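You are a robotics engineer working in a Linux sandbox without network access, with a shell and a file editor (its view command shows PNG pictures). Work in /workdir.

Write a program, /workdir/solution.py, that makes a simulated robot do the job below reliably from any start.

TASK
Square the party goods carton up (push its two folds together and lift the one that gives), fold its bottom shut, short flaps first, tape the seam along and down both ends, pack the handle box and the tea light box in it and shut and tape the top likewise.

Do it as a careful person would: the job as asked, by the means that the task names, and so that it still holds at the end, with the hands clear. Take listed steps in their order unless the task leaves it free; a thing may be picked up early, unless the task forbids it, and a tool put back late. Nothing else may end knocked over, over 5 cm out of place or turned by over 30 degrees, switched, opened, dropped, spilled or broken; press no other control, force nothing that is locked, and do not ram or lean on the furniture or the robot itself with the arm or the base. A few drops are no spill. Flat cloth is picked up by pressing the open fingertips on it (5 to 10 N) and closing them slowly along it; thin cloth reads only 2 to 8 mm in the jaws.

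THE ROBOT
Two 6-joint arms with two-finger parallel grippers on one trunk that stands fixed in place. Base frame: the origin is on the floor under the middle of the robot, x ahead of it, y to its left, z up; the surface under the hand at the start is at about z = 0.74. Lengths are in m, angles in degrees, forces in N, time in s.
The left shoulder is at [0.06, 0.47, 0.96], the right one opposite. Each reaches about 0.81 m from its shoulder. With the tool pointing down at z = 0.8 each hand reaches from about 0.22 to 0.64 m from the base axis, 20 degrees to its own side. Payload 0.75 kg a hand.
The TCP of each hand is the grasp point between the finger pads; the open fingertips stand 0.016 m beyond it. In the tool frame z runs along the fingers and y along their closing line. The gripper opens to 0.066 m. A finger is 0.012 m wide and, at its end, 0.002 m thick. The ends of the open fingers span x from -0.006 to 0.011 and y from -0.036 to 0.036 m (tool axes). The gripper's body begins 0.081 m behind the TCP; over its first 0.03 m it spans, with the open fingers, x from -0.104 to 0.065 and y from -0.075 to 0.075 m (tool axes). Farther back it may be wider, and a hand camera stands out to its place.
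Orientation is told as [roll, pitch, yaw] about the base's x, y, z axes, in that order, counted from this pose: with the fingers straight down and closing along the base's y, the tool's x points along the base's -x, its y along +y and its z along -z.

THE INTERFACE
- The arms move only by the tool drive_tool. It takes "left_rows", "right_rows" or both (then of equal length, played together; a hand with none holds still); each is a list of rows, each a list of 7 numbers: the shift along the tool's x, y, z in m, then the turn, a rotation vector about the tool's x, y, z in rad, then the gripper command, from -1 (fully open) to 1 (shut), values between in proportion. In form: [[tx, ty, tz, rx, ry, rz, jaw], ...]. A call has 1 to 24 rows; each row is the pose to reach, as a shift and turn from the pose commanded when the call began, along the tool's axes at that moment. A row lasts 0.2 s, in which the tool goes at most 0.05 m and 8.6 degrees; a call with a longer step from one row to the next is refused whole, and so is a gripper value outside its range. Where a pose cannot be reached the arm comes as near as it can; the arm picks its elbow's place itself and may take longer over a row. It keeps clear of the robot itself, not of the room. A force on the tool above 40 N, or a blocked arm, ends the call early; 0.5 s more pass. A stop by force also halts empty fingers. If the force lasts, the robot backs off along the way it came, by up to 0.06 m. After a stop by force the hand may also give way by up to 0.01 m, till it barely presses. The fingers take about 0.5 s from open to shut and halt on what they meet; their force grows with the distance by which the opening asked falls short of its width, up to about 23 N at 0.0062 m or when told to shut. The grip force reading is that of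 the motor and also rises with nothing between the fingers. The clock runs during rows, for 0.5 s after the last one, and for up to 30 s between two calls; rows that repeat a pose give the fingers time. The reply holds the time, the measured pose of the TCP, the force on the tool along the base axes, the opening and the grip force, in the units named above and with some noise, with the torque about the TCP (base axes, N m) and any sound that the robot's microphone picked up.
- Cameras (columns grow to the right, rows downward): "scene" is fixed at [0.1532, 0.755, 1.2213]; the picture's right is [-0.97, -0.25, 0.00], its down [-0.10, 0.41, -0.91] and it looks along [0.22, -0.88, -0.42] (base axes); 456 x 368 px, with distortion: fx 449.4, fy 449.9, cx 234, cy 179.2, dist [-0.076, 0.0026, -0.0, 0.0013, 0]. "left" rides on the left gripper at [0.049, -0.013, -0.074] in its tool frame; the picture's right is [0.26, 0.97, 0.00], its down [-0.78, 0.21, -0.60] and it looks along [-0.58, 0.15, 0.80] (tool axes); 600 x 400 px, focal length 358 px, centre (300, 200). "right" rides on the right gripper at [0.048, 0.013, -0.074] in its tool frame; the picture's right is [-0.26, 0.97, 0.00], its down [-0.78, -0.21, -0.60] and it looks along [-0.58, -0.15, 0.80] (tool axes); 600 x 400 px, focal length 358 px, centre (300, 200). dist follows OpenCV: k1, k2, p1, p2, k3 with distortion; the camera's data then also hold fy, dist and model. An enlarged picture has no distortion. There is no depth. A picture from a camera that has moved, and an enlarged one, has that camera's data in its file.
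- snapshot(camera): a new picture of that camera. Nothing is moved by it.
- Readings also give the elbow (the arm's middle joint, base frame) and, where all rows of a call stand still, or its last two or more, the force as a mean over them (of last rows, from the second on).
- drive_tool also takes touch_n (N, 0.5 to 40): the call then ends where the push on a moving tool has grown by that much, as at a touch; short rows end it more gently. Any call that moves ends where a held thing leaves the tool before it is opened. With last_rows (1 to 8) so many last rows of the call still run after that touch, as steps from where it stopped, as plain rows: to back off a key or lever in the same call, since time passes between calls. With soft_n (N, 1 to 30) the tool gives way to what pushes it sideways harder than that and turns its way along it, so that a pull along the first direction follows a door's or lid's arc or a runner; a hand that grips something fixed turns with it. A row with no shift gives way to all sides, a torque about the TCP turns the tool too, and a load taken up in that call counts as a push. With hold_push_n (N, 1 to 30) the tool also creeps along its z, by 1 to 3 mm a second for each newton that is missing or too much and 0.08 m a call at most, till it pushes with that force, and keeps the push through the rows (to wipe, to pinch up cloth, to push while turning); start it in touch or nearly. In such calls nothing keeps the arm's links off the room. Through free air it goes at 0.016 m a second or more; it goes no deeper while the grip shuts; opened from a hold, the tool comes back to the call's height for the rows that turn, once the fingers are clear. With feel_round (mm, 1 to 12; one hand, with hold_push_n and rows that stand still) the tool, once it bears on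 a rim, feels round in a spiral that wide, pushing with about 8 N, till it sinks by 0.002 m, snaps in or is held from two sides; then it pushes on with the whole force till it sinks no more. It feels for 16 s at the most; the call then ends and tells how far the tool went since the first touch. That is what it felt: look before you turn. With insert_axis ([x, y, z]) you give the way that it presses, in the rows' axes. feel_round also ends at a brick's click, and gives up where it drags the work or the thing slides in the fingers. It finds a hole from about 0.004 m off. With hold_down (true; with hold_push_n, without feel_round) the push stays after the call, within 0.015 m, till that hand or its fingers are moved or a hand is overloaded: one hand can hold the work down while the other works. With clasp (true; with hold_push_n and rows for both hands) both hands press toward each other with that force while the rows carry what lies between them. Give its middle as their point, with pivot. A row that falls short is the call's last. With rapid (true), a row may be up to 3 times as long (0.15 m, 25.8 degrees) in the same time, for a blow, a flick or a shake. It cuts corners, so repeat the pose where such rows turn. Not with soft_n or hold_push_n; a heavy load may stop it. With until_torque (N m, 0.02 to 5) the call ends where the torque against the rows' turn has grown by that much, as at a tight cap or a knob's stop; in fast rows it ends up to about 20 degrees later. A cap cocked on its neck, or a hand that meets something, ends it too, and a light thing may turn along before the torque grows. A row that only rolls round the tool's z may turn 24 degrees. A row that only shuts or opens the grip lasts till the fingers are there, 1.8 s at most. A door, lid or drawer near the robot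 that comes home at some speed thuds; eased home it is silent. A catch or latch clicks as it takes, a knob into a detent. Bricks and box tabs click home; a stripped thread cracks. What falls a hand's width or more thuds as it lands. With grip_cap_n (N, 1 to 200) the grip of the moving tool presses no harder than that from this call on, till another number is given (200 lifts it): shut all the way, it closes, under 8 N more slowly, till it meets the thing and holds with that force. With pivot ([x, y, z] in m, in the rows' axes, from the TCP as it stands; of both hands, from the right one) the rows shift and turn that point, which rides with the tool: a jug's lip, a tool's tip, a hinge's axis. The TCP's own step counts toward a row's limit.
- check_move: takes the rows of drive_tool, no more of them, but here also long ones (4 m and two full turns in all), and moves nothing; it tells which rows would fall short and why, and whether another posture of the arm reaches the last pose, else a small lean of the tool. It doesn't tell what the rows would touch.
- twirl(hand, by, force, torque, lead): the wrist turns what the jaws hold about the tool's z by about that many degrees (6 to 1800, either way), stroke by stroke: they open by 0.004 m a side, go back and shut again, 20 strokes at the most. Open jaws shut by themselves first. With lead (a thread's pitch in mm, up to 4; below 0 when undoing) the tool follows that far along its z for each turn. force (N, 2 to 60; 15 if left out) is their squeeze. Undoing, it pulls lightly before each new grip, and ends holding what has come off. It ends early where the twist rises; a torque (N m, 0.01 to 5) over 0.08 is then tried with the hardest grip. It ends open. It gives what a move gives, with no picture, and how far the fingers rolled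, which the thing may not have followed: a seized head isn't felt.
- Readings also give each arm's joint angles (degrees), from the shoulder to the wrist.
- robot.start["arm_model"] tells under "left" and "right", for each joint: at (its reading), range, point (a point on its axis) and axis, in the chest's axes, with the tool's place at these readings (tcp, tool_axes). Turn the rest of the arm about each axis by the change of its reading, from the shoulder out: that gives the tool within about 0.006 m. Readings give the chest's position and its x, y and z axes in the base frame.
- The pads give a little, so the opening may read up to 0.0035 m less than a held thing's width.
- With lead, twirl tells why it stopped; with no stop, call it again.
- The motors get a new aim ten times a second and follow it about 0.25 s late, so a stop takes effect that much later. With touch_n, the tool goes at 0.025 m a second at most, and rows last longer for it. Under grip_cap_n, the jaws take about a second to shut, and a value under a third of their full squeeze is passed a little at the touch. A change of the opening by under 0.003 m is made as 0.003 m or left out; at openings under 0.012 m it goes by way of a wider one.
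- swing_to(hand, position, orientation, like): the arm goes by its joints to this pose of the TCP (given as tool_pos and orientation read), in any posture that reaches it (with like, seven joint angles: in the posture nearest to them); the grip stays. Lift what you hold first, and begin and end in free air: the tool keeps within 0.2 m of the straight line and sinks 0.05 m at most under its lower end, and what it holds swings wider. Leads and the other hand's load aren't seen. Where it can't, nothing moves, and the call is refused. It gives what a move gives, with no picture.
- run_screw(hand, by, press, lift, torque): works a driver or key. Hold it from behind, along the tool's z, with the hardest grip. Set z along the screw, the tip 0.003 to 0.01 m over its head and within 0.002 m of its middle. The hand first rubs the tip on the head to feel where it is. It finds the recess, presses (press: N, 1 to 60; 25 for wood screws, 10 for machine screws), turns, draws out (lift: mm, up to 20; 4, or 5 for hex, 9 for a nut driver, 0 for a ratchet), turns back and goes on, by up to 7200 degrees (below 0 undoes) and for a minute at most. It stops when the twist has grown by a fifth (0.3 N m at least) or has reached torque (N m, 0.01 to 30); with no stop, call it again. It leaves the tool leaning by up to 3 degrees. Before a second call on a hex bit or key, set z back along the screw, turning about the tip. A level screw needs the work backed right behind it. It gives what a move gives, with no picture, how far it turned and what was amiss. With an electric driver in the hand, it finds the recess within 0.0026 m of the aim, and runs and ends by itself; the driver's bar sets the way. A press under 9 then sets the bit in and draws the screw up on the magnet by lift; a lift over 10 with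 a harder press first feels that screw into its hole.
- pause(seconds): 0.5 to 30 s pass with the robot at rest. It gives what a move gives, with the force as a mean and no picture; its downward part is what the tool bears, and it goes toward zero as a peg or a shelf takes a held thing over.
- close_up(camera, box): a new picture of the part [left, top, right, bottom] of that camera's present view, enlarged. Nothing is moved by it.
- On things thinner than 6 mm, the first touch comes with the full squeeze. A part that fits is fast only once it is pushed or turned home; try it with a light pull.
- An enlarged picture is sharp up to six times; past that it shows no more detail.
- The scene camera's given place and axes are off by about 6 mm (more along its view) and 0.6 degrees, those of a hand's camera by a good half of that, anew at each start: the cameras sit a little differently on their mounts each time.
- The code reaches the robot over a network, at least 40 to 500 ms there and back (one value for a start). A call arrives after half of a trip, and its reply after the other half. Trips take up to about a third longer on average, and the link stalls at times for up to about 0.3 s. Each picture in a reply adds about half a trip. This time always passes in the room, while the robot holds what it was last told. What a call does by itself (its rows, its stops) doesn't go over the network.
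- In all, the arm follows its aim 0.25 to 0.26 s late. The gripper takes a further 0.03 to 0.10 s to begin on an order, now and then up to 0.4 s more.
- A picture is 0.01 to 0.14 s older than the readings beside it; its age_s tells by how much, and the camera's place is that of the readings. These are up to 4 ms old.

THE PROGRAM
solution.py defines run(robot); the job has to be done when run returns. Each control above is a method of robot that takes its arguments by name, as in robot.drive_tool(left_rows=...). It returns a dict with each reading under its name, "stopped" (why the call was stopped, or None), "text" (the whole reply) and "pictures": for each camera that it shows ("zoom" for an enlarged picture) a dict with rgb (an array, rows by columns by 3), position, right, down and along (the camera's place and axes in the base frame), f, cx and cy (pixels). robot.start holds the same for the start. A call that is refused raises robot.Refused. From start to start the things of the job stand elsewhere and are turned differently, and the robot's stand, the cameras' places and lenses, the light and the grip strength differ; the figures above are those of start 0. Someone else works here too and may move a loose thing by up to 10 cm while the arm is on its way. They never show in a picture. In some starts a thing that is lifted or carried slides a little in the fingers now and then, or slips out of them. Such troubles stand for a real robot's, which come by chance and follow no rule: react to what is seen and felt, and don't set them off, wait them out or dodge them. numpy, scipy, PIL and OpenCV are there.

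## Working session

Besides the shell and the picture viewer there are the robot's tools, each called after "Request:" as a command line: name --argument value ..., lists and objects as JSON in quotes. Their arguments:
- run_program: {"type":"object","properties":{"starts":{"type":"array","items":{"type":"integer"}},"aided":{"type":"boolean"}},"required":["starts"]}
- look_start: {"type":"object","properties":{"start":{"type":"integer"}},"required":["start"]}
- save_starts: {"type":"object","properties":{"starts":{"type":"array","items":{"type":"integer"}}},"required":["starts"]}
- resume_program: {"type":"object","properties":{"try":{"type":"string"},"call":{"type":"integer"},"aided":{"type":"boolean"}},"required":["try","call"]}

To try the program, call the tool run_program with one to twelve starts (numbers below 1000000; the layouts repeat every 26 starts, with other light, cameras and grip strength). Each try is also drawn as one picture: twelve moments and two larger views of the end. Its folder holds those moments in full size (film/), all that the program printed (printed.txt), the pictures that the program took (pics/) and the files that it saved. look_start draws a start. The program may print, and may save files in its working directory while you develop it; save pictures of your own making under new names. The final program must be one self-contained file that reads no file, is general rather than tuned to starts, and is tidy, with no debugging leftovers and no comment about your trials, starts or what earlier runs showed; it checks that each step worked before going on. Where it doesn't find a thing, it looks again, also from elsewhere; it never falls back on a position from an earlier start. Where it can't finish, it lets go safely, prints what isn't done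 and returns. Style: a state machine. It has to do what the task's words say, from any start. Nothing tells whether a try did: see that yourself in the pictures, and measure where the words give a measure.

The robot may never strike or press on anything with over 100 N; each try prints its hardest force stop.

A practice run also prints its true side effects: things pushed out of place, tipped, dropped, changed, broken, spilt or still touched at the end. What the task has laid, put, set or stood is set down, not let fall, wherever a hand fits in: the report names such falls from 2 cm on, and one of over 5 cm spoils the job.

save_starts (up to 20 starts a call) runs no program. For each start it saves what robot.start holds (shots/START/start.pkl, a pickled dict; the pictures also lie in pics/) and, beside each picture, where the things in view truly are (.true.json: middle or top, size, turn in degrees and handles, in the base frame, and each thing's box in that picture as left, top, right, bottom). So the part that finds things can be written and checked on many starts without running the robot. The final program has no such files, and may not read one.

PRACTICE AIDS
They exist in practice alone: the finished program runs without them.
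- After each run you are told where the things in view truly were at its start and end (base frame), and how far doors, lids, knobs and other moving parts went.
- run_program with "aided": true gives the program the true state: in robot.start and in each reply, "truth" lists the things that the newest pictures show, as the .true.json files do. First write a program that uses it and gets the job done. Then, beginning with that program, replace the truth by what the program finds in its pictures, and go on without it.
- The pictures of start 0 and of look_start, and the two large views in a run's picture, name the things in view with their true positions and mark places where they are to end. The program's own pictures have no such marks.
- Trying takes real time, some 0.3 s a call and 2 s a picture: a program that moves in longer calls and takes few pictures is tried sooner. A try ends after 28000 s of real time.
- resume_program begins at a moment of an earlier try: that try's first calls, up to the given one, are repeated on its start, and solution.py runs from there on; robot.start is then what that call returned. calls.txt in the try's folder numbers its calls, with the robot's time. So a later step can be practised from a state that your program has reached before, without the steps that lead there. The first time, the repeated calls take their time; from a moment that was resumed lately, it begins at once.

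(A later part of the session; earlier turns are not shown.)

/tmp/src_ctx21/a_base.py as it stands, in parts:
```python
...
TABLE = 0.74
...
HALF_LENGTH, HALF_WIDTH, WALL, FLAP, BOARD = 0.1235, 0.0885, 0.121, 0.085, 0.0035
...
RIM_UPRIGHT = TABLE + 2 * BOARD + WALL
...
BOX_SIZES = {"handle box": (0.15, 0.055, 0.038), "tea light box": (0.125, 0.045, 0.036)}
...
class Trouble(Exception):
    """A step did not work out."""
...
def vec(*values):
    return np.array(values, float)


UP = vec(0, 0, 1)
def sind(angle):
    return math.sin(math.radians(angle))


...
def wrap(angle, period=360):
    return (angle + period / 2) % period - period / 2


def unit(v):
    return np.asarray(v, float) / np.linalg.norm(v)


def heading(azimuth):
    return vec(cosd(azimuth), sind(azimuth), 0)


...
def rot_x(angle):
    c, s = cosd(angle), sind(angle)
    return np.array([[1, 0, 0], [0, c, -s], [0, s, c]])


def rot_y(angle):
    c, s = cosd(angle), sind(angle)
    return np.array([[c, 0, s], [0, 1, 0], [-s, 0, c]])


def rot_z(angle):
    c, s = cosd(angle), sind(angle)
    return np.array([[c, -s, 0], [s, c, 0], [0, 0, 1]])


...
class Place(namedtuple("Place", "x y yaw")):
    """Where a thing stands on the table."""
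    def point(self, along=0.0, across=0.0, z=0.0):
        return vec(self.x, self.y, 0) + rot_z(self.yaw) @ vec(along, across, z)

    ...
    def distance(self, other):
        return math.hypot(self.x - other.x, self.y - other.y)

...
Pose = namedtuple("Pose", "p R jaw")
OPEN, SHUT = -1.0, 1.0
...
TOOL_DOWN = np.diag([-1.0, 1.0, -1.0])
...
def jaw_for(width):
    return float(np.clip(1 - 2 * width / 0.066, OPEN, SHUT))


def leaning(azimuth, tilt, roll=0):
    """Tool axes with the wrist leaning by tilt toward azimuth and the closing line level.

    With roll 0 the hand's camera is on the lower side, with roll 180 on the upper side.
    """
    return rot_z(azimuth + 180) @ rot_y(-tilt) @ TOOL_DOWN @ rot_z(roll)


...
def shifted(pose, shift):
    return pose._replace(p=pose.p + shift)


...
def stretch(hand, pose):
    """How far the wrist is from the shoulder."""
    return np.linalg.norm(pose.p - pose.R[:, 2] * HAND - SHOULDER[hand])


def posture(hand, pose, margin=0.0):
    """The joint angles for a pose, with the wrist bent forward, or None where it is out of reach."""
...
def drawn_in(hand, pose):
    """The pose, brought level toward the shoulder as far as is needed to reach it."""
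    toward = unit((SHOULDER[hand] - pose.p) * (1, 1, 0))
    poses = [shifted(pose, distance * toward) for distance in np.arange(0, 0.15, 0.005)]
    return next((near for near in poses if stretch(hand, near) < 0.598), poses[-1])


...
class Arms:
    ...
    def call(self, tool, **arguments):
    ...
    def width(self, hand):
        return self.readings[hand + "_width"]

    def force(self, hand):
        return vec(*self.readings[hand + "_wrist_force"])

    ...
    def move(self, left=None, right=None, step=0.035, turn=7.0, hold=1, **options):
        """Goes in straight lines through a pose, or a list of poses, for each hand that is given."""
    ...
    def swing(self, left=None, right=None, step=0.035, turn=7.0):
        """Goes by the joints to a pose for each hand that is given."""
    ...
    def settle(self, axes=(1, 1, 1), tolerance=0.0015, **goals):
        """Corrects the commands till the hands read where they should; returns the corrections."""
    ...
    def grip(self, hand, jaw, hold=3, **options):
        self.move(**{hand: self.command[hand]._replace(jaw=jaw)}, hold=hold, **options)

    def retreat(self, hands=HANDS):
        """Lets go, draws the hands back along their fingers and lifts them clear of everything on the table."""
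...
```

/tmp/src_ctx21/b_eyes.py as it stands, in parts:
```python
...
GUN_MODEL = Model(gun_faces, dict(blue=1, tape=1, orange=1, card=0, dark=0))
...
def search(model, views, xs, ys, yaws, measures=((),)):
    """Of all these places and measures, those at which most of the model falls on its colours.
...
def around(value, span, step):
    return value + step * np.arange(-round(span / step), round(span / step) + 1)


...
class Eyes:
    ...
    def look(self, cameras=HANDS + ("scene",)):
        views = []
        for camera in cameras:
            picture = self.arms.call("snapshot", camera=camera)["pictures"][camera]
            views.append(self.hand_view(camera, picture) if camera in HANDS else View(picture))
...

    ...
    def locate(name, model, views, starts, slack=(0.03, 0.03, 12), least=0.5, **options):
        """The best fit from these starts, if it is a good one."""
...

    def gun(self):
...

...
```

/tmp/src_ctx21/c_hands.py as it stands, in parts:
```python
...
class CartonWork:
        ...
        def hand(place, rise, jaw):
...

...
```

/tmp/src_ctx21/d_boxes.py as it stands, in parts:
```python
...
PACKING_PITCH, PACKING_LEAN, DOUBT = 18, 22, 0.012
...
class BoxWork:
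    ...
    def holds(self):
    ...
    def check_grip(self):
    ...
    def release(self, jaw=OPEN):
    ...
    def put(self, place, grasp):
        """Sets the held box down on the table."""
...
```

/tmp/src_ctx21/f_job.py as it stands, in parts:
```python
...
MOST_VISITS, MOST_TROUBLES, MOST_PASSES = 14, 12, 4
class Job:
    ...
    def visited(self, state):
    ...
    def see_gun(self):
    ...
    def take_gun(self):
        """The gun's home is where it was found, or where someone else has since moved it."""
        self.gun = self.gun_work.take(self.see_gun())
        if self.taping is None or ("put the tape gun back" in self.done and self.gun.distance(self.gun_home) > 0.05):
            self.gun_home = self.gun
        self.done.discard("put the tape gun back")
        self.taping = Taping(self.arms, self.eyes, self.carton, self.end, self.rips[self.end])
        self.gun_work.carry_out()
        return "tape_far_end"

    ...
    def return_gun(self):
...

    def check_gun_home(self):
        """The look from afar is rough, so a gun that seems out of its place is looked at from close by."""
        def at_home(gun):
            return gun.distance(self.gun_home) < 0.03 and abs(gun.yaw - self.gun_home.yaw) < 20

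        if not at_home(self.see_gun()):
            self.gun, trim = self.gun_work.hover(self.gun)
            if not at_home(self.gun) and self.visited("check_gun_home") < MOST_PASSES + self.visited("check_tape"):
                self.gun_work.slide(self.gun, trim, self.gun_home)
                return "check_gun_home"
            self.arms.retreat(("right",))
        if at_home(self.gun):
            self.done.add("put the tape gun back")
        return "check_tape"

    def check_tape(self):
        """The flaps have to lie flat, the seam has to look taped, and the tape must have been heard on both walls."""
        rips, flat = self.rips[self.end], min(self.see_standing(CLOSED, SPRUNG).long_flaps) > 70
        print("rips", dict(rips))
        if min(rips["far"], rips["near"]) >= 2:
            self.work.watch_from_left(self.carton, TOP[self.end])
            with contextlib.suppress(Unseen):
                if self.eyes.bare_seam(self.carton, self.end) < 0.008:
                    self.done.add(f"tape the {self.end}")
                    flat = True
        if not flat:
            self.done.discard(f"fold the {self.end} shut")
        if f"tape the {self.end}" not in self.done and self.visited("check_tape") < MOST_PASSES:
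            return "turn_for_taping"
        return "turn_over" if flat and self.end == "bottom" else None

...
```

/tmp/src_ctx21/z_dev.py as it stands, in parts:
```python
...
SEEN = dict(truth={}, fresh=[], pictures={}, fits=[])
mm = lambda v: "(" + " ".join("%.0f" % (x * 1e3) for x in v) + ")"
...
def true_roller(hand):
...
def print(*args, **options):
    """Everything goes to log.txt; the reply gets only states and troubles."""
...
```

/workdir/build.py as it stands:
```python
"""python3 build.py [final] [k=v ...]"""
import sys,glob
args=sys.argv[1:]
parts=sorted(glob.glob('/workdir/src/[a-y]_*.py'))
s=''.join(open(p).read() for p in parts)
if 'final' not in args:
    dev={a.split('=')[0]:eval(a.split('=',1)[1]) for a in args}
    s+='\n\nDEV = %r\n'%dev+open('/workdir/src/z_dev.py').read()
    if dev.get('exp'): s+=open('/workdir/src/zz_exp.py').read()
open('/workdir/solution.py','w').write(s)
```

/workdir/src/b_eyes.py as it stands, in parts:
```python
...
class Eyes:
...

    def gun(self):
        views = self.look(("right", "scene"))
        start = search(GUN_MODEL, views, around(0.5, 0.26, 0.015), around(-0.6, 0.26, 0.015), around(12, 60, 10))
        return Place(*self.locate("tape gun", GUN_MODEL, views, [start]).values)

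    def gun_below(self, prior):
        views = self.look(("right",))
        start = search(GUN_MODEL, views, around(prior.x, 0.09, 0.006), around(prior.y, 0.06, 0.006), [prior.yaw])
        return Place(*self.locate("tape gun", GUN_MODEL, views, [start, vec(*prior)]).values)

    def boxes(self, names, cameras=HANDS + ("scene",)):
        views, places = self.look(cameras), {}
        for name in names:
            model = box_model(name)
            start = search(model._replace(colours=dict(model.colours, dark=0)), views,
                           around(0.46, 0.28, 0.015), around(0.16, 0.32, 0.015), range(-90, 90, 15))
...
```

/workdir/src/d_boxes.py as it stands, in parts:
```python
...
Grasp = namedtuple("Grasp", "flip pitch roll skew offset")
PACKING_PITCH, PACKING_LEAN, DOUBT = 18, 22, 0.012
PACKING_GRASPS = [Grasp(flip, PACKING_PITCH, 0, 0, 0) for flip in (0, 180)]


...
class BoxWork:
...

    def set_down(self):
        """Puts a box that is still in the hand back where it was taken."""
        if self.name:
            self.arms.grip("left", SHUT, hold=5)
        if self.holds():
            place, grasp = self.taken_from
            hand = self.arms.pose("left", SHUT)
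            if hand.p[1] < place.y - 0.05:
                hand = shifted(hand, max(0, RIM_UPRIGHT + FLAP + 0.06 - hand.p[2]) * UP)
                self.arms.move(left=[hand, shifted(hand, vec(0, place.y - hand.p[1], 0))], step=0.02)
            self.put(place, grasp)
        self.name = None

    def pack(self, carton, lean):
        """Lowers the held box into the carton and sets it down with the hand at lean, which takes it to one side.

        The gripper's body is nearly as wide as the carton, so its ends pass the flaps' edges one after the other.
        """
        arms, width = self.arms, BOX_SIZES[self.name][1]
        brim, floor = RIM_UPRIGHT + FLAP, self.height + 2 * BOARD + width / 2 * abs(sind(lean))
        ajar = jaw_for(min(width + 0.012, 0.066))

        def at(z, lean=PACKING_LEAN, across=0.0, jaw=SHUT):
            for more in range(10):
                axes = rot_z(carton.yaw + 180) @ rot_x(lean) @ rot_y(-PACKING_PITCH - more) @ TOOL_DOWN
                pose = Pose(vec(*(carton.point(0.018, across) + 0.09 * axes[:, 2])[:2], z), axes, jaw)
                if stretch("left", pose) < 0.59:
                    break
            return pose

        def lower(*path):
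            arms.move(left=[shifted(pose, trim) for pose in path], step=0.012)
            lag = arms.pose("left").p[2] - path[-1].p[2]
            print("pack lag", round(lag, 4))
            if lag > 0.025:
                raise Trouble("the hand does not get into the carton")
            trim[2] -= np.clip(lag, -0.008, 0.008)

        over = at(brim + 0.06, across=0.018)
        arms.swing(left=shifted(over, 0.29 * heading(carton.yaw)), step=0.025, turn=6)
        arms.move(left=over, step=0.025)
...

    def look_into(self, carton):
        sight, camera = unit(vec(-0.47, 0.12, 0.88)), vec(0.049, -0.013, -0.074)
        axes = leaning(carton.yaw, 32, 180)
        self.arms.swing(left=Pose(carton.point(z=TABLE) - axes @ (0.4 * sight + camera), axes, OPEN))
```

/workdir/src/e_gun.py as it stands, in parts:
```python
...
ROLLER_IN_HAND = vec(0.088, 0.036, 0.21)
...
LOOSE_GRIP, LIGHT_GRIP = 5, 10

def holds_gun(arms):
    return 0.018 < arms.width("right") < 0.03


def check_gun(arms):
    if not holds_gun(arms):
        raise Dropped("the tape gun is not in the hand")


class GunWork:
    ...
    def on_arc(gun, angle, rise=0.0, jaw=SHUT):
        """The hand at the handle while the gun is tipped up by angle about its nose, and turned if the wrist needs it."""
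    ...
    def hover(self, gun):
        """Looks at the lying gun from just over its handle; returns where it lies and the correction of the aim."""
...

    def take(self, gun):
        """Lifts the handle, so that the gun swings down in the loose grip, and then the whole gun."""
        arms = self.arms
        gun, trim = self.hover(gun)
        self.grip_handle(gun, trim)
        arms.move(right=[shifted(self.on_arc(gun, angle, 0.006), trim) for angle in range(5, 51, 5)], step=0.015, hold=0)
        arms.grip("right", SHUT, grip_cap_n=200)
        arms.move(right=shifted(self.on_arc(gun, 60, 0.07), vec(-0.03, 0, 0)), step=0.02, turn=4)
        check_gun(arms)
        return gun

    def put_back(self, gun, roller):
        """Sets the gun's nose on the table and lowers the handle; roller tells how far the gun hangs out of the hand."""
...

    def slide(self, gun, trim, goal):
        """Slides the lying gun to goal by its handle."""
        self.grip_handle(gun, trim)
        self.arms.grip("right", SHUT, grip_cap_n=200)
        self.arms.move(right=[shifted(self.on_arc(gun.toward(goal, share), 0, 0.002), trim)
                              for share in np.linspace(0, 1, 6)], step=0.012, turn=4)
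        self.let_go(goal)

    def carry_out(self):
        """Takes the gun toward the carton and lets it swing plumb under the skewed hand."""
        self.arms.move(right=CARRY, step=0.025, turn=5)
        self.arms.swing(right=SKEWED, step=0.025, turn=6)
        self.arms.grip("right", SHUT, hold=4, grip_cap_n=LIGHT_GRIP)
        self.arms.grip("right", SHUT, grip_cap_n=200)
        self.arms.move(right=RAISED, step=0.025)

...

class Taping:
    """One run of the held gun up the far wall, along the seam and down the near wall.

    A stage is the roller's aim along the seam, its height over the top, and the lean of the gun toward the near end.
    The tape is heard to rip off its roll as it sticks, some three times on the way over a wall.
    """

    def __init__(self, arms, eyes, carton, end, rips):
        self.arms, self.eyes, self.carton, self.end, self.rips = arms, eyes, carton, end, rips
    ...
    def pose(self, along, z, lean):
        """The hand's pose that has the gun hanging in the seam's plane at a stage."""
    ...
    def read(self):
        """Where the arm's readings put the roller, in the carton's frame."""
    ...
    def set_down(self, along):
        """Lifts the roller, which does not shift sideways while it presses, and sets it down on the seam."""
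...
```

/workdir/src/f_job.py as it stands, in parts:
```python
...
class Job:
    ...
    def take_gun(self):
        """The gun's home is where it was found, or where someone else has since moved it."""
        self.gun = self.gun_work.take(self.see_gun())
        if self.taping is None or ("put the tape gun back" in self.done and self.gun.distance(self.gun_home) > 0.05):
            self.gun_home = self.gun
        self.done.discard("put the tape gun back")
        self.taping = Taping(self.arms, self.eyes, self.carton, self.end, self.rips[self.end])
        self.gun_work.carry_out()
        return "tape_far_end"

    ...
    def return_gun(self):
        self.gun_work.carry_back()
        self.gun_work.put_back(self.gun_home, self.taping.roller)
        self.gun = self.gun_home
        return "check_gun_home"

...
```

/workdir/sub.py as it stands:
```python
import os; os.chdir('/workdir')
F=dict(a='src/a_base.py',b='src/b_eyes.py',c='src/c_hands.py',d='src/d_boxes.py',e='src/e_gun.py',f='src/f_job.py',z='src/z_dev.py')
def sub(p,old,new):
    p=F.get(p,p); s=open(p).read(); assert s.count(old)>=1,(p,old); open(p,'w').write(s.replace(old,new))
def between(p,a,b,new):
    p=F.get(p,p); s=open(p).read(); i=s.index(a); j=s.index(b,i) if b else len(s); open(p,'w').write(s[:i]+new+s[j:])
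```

```bash
cd /workdir; cat > /tmp/g.py <<'E'
exec(open('/workdir/src/a_base.py').read())
np.set_printoptions(precision=0,suppress=True,linewidth=150)
for side,skew in ((20,32),(10,25)):
  for az in range(167,-100,-20):
    P=Pose(vec(0.42,-0.50,1.07),leaning(az,side,-90)@rot_y(-skew),1)
    print(side,az,posture("right",P,-50),"%.3f"%stretch("right",P), (P.p-0.2*P.R[:,2])*1e3)
E
python3 /tmp/g.py
```

```text
20 167 [ -23.  -10.  107.   37.   73. -114.] 0.406 [ 340. -590. 1229.]
20 147 [-19. -17. 114.  31.  60. -92.] 0.380 [ 314. -557. 1229.]
20 127 [-11. -21. 117.  15.  49. -60.] 0.364 [ 300. -517. 1229.]
20 107 [ -1. -22. 118.  -8.  48. -20.] 0.362 [ 302. -476. 1229.]
20 87 [  7. -19. 115. -27.  56.  14.] 0.374 [ 317. -437. 1229.]
20 67 [ 13. -12. 109. -36.  69.  39.] 0.397 [ 345. -405. 1229.]
20 47 [ 15.  -5. 101. -37.  83.  57.] 0.428 [ 382. -385. 1229.]
20 27 [ 14.   3.  92. -36.  95.  71.] 0.461 [ 424. -379. 1229.]
20 7 [ 11.  10.  82. -32. 107.  85.] 0.493 [ 465. -388. 1229.]
20 -13 [  8.  17.  73. -26. 117.  99.] 0.519 [ 500. -410. 1229.]
20 -33 [  3.  22.  66. -18. 126. 114.] 0.539 [ 526. -443. 1229.]
20 -53 [ -2.  25.  61.  -8. 131. 133.] 0.550 [ 540. -483. 1229.]
20 -73 [ -6.  25.  60.   4. 131. 152.] 0.551 [ 538. -524. 1229.]
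20 -93 [-11.  23.  64.  15. 128. 171.] 0.543 [ 523. -563. 1229.]
10 167 [ -19.   -6.   99.   26.   81. -101.] 0.436 [ 370. -575. 1249.]
10 147 [-16. -11. 105.  22.  71. -80.] 0.416 [ 348. -554. 1249.]
10 127 [-12. -15. 108.  14.  63. -54.] 0.401 [ 334. -526. 1249.]
10 107 [ -5. -17. 110.   1.  60. -25.] 0.396 [ 330. -495. 1249.]
10 87 [  1. -15. 109. -12.  63.   5.] 0.400 [ 337. -464. 1249.]
10 67 [  6. -12. 105. -21.  70.  31.] 0.413 [ 354. -438. 1249.]
10 47 [  9.  -7. 100. -26.  79.  53.] 0.433 [ 380. -419. 1249.]
10 27 [ 10.  -1.  93. -27.  89.  71.] 0.457 [ 410. -410. 1249.]
10 7 [  9.   5.  86. -25.  99.  88.] 0.481 [ 441. -412. 1249.]
10 -13 [  6.  10.  79. -21. 107. 104.] 0.503 [ 470. -425. 1249.]
10 -33 [  3.  15.  73. -16. 114. 120.] 0.520 [ 492. -446. 1249.]
10 -53 [ -1.  17.  69.  -9. 119. 138.] 0.531 [ 506. -474. 1249.]
10 -73 [ -4.  19.  67.  -1. 121. 156.] 0.535 [ 510. -505. 1249.]
10 -93 [ -8.  18.  68.   8. 120. 175.] 0.532 [ 503. -536. 1249.]
```

```bash
cd /workdir; python3 - <<'E'
from sub import *
between('e','    def carry_out(self):','class Taping:','''    def turn(self, start, end):
        """Turns the hanging gun between two yaws, keeping it plumb, since a load that shifts between the fingers throws it."""
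        yaws = np.linspace(max(start, LEAST_YAW), max(end, LEAST_YAW), 2 + int(abs(end - start) / 20))
        self.arms.move(right=[hanging(yaw) for yaw in yaws], step=0.025, turn=5)

    def carry_out(self, gun):
        """Takes the gun toward the carton and lets it swing plumb under the skewed hand."""
        self.turn(gun.yaw, TAPING_YAW)
        self.arms.move(right=SKEWED, turn=5)
        self.arms.grip("right", SHUT, hold=4, grip_cap_n=LIGHT_GRIP)
        self.arms.grip("right", SHUT, grip_cap_n=200)
        self.arms.move(right=RAISED, step=0.025)

    def carry_back(self, gun):
        if self.arms.pose("right").p[1] > SKEWED.p[1] + 0.05:
            self.arms.move(right=RAISED, step=0.025, turn=5)
        self.turn(TAPING_YAW, gun.yaw)


''')
sub('e','''def holds_gun(arms):''','''def hanging(yaw, tilt=10, skew=25):
    """The hand over the middle of the table, with the gun hanging from it as if it had been picked up at yaw."""
    return Pose(vec(0.42, -0.50, 1.08), leaning(yaw - 90, tilt, -90) @ rot_y(-skew), SHUT)


LEAST_YAW, TAPING_YAW = 17, 257
SKEWED = hanging(TAPING_YAW, 20, 32)
RAISED = SKEWED._replace(p=vec(0.39, -0.39, 1.21))


def holds_gun(arms):''')
sub('f','self.gun_work.carry_out()','self.gun_work.carry_out(self.gun)')
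sub('f','self.gun_work.carry_back()','self.gun_work.carry_back(self.gun_home)')
E
cat > src/zz_exp.py <<'E'


def experiment(job):
    arms, work = job.arms, job.gun_work
    def state(tag):
        SEEN["fresh"] = []; arms.call("snapshot", camera="right"); hand = arms.pose("right")
        g = SEEN["truth"]["blue tape gun"]; h = vec(*g["handles"][0]); dw = true_roller(hand) - h; d = dw @ hand.R
        r = (true_roller(hand) - hand.p) @ hand.R
        print(tag, "skew %.0f elev %.0f lean %.0f roller z %.0f hdl %s w%.1f F%.0f" % (math.degrees(math.atan2(d[0], d[2])), math.degrees(math.asin(-unit(dw)[2])),
              math.degrees(math.acos(-hand.R[2, 2])), (true_roller(hand)[2] - TABLE) * 1e3, mm((h - hand.p) @ hand.R), arms.width("right") * 1e3, arms.readings["right_gripper_force"]), arms.readings["time_s"])
    try:
        for k in range(4):
            work.carry_back(job.gun_home); state("back")
            if k % 2: arms.move(right=shifted(work.on_arc(job.gun_home, 58, 0.07), vec(-0.03, 0, 0)), step=0.025, turn=5); state("arc")
            work.carry_out(job.gun_home); state("out")
        job.return_gun(); job.check_gun_home()
    except Trouble as t:
        print(t, arms.readings["time_s"])
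E
python3 build.py "resume=('136_start120',650)" exp=1
```

```text
(no output)
```

Request:
resume_program --try "136_start120" --call 650 --aided true

```text
start 120: the program ran to its end; ended at 1468 s after 69 calls; force stops 0; side effects: none; picture: runs/142_start120/film.png
truly, at the start (base frame, m): party goods carton middle [0.336, -0.152, 0.742], turned -78.0 degrees; handle box middle [0.441, 0.188, 0.759], turned -85.0 degrees; party goods carton inside top [0.283, -0.163, 0.828], turned -78.0 degrees; tea light box middle [0.284, 0.082, 0.758], turned 57.0 degrees; party goods carton back top flap middle [0.472, -0.297, 0.752], turned to 0.0 degrees (shut 90.0, open 0.0); party goods carton back wall middle [0.37, -0.318, 0.752], turned to 178.0 degrees (shut 90.0, open 0.0); party goods carton left top flap middle [0.427, -0.097, 0.749], turned to 0.0 degrees (shut 90.0, open 0.0); party goods carton left wall middle [0.329, -0.117, 0.749], turned to 2.0 degrees (shut 90.0, open 0.0); party goods carton front top flap middle [0.438, -0.131, 0.742], turned to 0.0 degrees (shut 90.0, open 0.0); party goods carton back bottom flap middle [0.269, -0.339, 0.752], turned to 0.0 degrees (shut 90.0, open 0.0); party goods carton left bottom flap middle [0.231, -0.137, 0.749], turned to 0.0 degrees (shut 90.0, open 0.0); party goods carton front bottom flap middle [0.234, -0.172, 0.742], turned to 0.0 degrees (shut 90.0, open 0.0); carton leaflet middle [0.762, -0.312, 0.873], turned -87.0 degrees; blue tape gun middle [0.524, -0.621, 0.769], turned 1.0 degrees
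truly, at the end (base frame, m): party goods carton back wall middle [0.415, -0.024, 0.802], turned to 92.2 degrees (shut 90.0, open 0.0); party goods carton back top flap middle [0.404, -0.066, 0.863], turned to 90.3 degrees (shut 90.0, open 0.0); party goods carton front top flap middle [0.389, -0.152, 0.863], turned to 90.2 degrees (shut 90.0, open 0.0); party goods carton right top flap middle [0.321, -0.088, 0.857], turned to 92.9 degrees (shut 90.0, open 0.0); party goods carton left top flap middle [0.473, -0.129, 0.859], turned to 90.1 degrees (shut 90.0, open 0.0); party goods carton right wall middle [0.279, -0.079, 0.802], turned to 87.8 degrees (shut 90.0, open 0.0); carton leaflet middle [0.762, -0.312, 0.873], turned -87.0 degrees
truly, parts that move: party goods carton back top flap turns from 90 (shut) to 0 (open) degrees: 0 at the start, 0 to 90.3 on the way, 90.3 at the end; party goods carton back wall turns from 90 (shut) to 0 (open) degrees: 178 at the start, 92.2 to 178 on the way, 92.2 at the end; party goods carton left top flap turns from 90 (shut) to 0 (open) degrees: 0 at the start, 0 to 90.1 on the way, 90.1 at the end; party goods carton left wall turns from 90 (shut) to 0 (open) degrees: 2 at the start, 2 to 87.8 on the way, 87.8 at the end; party goods carton front top flap turns from 90 (shut) to 0 (open) degrees: 0 at the start, 0 to 90.2 on the way, 90.2 at the end; party goods carton back bottom flap turns from 90 (shut) to 0 (open) degrees: 0 at the start, 0 to 0 on the way, 0 at the end; party goods carton left bottom flap turns from 90 (shut) to 0 (open) degrees: 0 at the start, 0 to 0 on the way, 0 at the end; party goods carton front bottom flap turns from 90 (shut) to 0 (open) degrees: 0 at the start, 0 to 0 on the way, 0 at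 the end
back skew 22 elev 84 lean 27 roller z 87 hdl (6 1 13) w22.6 F24 1282.2
out skew 21 elev 77 lean 37 roller z 217 hdl (6 -1 8) w22.6 F23 1303.7
back skew 22 elev 87 lean 27 roller z 86 hdl (7 2 14) w21.8 F22 1320.2
arc skew 3 elev 68 lean 17 roller z 38 hdl (6 3 10) w21.8 F22 1324.0
out skew 24 elev 80 lean 36 roller z 206 hdl (9 -0 17) w22.6 F23 1347.7
back skew 25 elev 87 lean 27 roller z 75 hdl (10 3 22) w22.6 F22 1364.1
out skew 24 elev 79 lean 36 roller z 207 hdl (9 -0 18) w22.6 F24 1386.0
back skew 25 elev 89 lean 27 roller z 74 hdl (11 2 23) w21.8 F22 1402.4
arc skew 2 elev 70 lean 17 roller z 27 hdl (6 3 21) w21.8 F22 1406.2
out skew 24 elev 80 lean 36 roller z 199 hdl (12 0 22) w22.6 F23 1429.7
```

```bash
cd /workdir; tail -8 runs/142_start120/log.txt; tail -12 runs/142_start120/trace.txt | cut -c1-170
```

```text
arc skew 3 elev 68 lean 17 roller z 38 hdl (6 3 10) w21.8 F22 1324.0
out skew 24 elev 80 lean 36 roller z 206 hdl (9 -0 17) w22.6 F23 1347.7
back skew 25 elev 87 lean 27 roller z 75 hdl (10 3 22) w22.6 F22 1364.1
out skew 24 elev 79 lean 36 roller z 207 hdl (9 -0 18) w22.6 F24 1386.0
back skew 25 elev 89 lean 27 roller z 74 hdl (11 2 23) w21.8 F22 1402.4
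arc skew 2 elev 70 lean 17 roller z 27 hdl (6 3 21) w21.8 F22 1406.2
out skew 24 elev 80 lean 36 roller z 199 hdl (12 0 22) w22.6 F23 1429.7
   [719] gun (569 -610 -0.7) sup 0.91
[705] carry_out:1590 r (426 -500 1057) d(-0 -4 -8) F(7 -3 -2) w23   
[706] carry_out:1591 r (397 -391 1182) d(1 -5 -13) F(2 0 -9) w23   
[708] carry_back:1595 r (397 -390 1183) d(1 -5 -13) F(1 1 -8) w23   
[709] turn:1583 r (420 -504 1056) d(-4 -1 -8) F(-5 -0 -8) w23   
[710] turn:1583 r (415 -503 1061) d(-1 -1 -4) F(-9 -0 -9) w23   
[711] turn:1583 r (415 -500 1062) d(-0 -1 -3) F(-10 1 -9) w23   
[712] put_back:1556 r (493 -635 995) d(-1 -1 -15) F(10 -5 -2) w22   
[713] put_back:1558 r (522 -638 943) d(-2 -4 3) F(3 -2 3) w23   
[714] put_back:1559 r (432 -632 752) d(-0 -0 1) F(-9 3 10) w22   
[715] let_go:1564 r (432 -632 752) d(-0 -0 1) F(3 -2 -0) w66   
[716] let_go:1565 r (430 -629 879) d(-2 3 -14) F(0 -0 -5) w66   
[717] see:1863 r (398 -323 1065) d(-0 -2 -6) F(1 0 -3) w66   
```

```bash
cd /workdir; python3 - <<'E'
from sub import *
between('d','    def set_down(self):','    def look_into','''    def set_down(self):
        """Puts a box that is still in the hand back where it was taken."""
        if self.name:
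            self.arms.grip("left", SHUT, hold=5)
        if self.holds():
            place, grasp = self.taken_from
            hand = self.arms.pose("left", SHUT)
            if hand.p[1] < place.y - 0.05:
                hand = drawn_in("left", shifted(hand, max(0, BRIM + 0.06 - hand.p[2]) * UP))
                self.arms.move(left=[hand, shifted(hand, vec(0, place.y - hand.p[1], 0))], step=0.02)
            self.put(place, grasp)
        self.name = None

    def pack(self, carton, lean):
        """Lowers the held box into the carton and sets it down with the hand at lean, which takes it to one side.

        The gripper's body is nearly as wide as the carton, so its ends pass the flaps' edges one after the other.
        """
        arms, width = self.arms, BOX_SIZES[self.name][1]
        floor = self.height + 2 * BOARD + width / 2 * abs(sind(lean))

        def at(z, lean=PACKING_LEAN, across=0.0, jaw=SHUT):
            for more in range(10):
                axes = rot_z(carton.yaw + 180) @ rot_x(lean) @ rot_y(-PACKING_PITCH - more) @ TOOL_DOWN
                pose = Pose(vec(*(carton.point(0.018, across) + 0.09 * axes[:, 2])[:2], z), axes, jaw)
                if stretch("left", pose) < 0.59:
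                    break
            return pose

        def lower(*path):
            arms.move(left=[shifted(pose, trim) for pose in path], step=0.012)
            lag = arms.pose("left").p[2] - path[-1].p[2]
            if lag > 0.025:
                raise Trouble("the hand does not get into the carton")
            trim[2] -= np.clip(lag, -0.008, 0.008)

        def rise(jaw):
            arms.move(left=[shifted(at(BRIM - 0.11, side, jaw=jaw), trim) for side in (lean, PACKING_LEAN)]
                      + [at(BRIM + 0.06, jaw=SHUT if self.name else OPEN)], step=0.02)

        over = at(BRIM + 0.06, across=0.018)
        arms.swing(left=shifted(over, 0.29 * heading(carton.yaw)), step=0.025, turn=6)
        arms.move(left=over, step=0.025)
        trim = arms.settle(left=over)["left"]
        self.check_grip()
        lower(at(BRIM, across=0.018), at(BRIM - 0.025, across=-0.018))
        lower(at(BRIM - 0.068, across=-0.018))
        lower(at(BRIM - 0.072, across=0.018), at(BRIM - 0.118, across=0.018))
        lower(at(BRIM - 0.12), at(BRIM - 0.12, lean), at(floor + 0.025, lean))
        if self.touch_down(floor) > 0.018:
            rise(SHUT)
            raise Trouble(f"the {self.name} does not come down on the carton's floor")
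        ajar = jaw_for(min(width + 0.012, 0.066))
        self.release(ajar)
        rise(ajar)

    def touch_down(self, floor):
        """Lowers the hand to floor, stepping aside from what holds it up; returns how far it stays above."""
        arms = self.arms
        for attempt in range(4):
            if attempt:
                aside = 0.008 * unit((arms.force("left") - free) * (1, 1, 0) + 1e-6)
                arms.move(left=[above, drawn_in("left", shifted(above, aside))], step=0.01)
            above, free = arms.command["left"], arms.force("left")
            arms.move(left=shifted(above, (floor - 0.008 - arms.pose("left").p[2]) * UP), step=0.008)
            high = arms.pose("left").p[2] - floor
            print("pack", self.name, high, arms.force("left") - free)
            if high < 0.01:
                break
        return high

''')
sub('d','PACKING_PITCH, PACKING_LEAN, DOUBT = 18, 22, 0.012\n','PACKING_PITCH, PACKING_LEAN, DOUBT = 18, 22, 0.012\nBRIM = RIM_UPRIGHT + FLAP\n')
between('b','    def gun(self):','    def gun_below','''    def gun(self):
        """The gun lying on its side, turned as it is laid out or, after a fall, in any way."""
        views = self.look(("right", "scene"))

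        def among(ys, yaws):
            start = search(GUN_MODEL, views, around(0.5, 0.26, 0.015), ys, yaws)
            x, y, yaw = self.locate("tape gun", GUN_MODEL, views, [start]).values
            return Place(x, y, wrap(yaw - 135) + 135)

        try:
            return among(around(-0.6, 0.26, 0.015), around(12, 60, 10))
        except Unseen:
            return among(around(-0.52, 0.26, 0.015), range(0, 360, 10))

''')
between('f','    def check_gun_home(self):','    def check_tape','''    def check_gun_home(self):
        """The look from afar is rough, so a gun that seems out of its place is looked at from close by."""
        def at_home(gun):
            return gun.distance(self.gun_home) < 0.03 and abs(gun.yaw - self.gun_home.yaw) < 20

        if self.visited("check_gun_home") > MOST_PASSES + self.visited("check_tape"):
            return "check_tape"
        if not at_home(self.see_gun()):
            self.gun, trim = self.gun_work.hover(self.gun)
            if not at_home(self.gun):
                self.gun_work.move_to(self.gun, trim, self.gun_home)
                self.gun = self.gun_home
                return "check_gun_home"
            self.arms.retreat(("right",))
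        self.done.add("put the tape gun back")
        return "check_tape"

''')
sub('e','''    def take(self, gun):
        """Lifts the handle, so that the gun swings down in the loose grip, and then the whole gun."""
        arms = self.arms
        gun, trim = self.hover(gun)
''','''    def take(self, gun, trim):
        """Lifts the handle, so that the gun swings down in the loose grip, and then the whole gun."""
        arms = self.arms
''')
sub('e','''        check_gun(arms)
        return gun
''','''        check_gun(arms)
''')
sub('e','''    def slide(self, gun, trim, goal):
        """Slides the lying gun to goal by its handle."""
''','''    def move_to(self, gun, trim, goal):
        """Slides the lying gun to goal by its handle, or carries it there if it has far to turn."""
        if abs(gun.yaw - goal.yaw) > 50:
            self.take(gun, trim)
            self.turn(gun.yaw, goal.yaw)
            self.put_back(goal, ROLLER_IN_HAND)
            return
''')
sub('f','''        self.gun = self.gun_work.take(self.see_gun())
''','''        self.gun, trim = self.gun_work.hover(self.see_gun())
        self.gun_work.take(self.gun, trim)
''')
E
grep -n "check_gun_home\|take_gun" src/f_job.py; grep -v "^ *\[" runs/136_start124/log.txt | grep -B2 -A3 "!!" | cut -c1-170 | head -70; grep -A8 "== \[.*make_room" runs/136_start125/log.txt | cut -c1-170 | head -60
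```

```text
235:        return "take_gun"
239:    def take_gun(self):
280:        return "check_gun_home"
282:    def check_gun_home(self):
287:        if self.visited("check_gun_home") > MOST_PASSES + self.visited("check_tape"):
294:                return "check_gun_home"
350:        if self.failed == "take_gun":
353:            self.arms.retreat(("right",) if self.failed == "take_gun" else HANDS)
362:            return "return_gun" if holds_gun(self.arms) else "check_gun_home"
== [3] bottom make_room t=3
park handle box Place(x=np.float64(0.32505558956932046), y=np.float64(0.05393648283698778), yaw=np.float64(-14.881563334172883)) Grasp(flip=0, pitch=10, roll=0, skew=0, o
   !! ('stopped in row 5 (left hand): the held thing left the tool',) [('make_room', 1891), ('park', 1910), ('put', 1410), ('drive', 315)]
make_room: stopped in row 5 (left hand): the held thing left the tool
== [23] bottom recover t=45
   left [0.579  0.3011 0.7951] [19.0, 43.5, 0.0, 75.3, -3.4, 51.7, 20.8] [-1.9, 0.6, 0.2] 0.0183
--
      seam -2 0.0 0.47
      seam -7 4.8 0.44
   !! ('the roller is not found over the seam',) [('tape_far_end', 2038), ('line_up', 1643)]
tape_far_end: the roller is not found over the seam
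== [289] bottom recover t=546
   left [ 0.2909 -0.1239  0.9658] [74.7, 46.5, 0.0, 40.7, -20.4, 70.5, 42.8] [-1.4, 5.7, 20.7] 0.0657
--
      seam -2 0.6 0.47
== [340] bottom take_gun t=664
   !! ('stopped in row 15 (right hand): the held thing left the tool',) [('take_gun', 2027), ('take', 1535), ('drive', 315)]
take_gun: stopped in row 15 (right hand): the held thing left the tool
== [349] bottom recover t=694
   left [ 0.2834 -0.1115  0.967 ] [75.3, 41.7, 0.0, 49.4, -21.8, 66.9, 46.1] [-1.4, 2.4, 3.9] 0.0657
--
== [674] top break_short_flaps t=1295
== [678] top crease_short_flaps t=1298
   !! ('the short flaps do not pass the rim',) [('crease_short_flaps', 1975), ('crease_short_flaps', 1221)]
crease_short_flaps: the short flaps do not pass the rim
== [689] top recover t=1324
   left [0.3877 0.0259 0.8875] [49.2, 32.5, 0.0, 78.5, 15.4, 52.5, 93.6] [8.5, -6.5, 3.2] 0.0
== [3] bottom make_room t=3
   [7] boxes h(529 253 -53.0)err(2 -3 -1.0) t(665 74 32.1)err(11 -28 9.1) sup 0.94 0.68
park handle box Place(x=np.float64(0.528905965641603), y=np.float64(0.2530428665769459), yaw=np.float64(-53.00887566637348)) Grasp(flip=0, pitch=10, roll=0, skew=0, offse
   [13] box_below h(524 249 -49.9)err(-3 -7 2.1) sup 0.96 0.96
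   [16] box_below h(528 253 -49.6)err(1 -3 2.4) sup 0.96 0.96
== [27] bottom make_room t=40
   [31] boxes h(374 221 -2.7)err(5 -17 0.3) t(666 75 32.3)err(12 -27 9.3) sup 0.86 0.67
   !! ('the tea light box cannot be moved out of the way',) [('make_room', 1891), ('park', 1914)]
make_room: the tea light box cannot be moved out of the way
== [31] bottom recover t=43
   left [0.3429 0.4387 1.0811] [-3.4, -15.4, 0.0, 103.5, 13.9, 91.0, -82.9] [1.4, 0.0, -3.7] 0.0659
   right [ 0.3428 -0.1608  1.0881] [43.3, 3.5, 0.0, 81.7, 8.9, 82.9, -36.6] [-1.5, -1.5, -0.1] 0.0659
== [34] bottom make_room t=50
   [38] boxes h(372 224 -2.7)err(3 -14 0.3) t(655 84 23.9)err(1 -18 0.9) sup 0.85 0.62
park tea light box Place(x=np.float64(0.6554295201130704), y=np.float64(0.08430733853918525), yaw=np.float64(23.882084840762023)) Grasp(flip=0, pitch=40, roll=-20, skew=-
   [44] box_below t(664 103 25.3)err(10 1 2.3) sup 0.90 0.90
   [49] box_below t(669 100 27.4)err(15 -2 4.4) sup 0.91 0.92
   [52] box_below t(650 105 23.8)err(-5 3 0.8) sup 0.90 0.89
   [58] box_below t(647 108 19.4)err(-3 4 2.4) sup 0.98 0.98
== [71] bottom make_room t=98
   [75] boxes h(371 221 -2.9)err(2 -17 0.1) t(559 218 0.0)err(-4 -9 1.0) sup 0.81 0.88
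== [75] bottom place_blank t=103
   [79] lying (408 -76 110.7)err(-13 -4 0.7) open 2 lw=2 sup 0.93
== [91] bottom place_blank t=127
   [95] lying (379 -79 92.0)err(-19 -5 -0.0) open 2 lw=2 sup 0.94
== [95] bottom square_up t=130
span 0.0047
gave 0.02215557245374211
```

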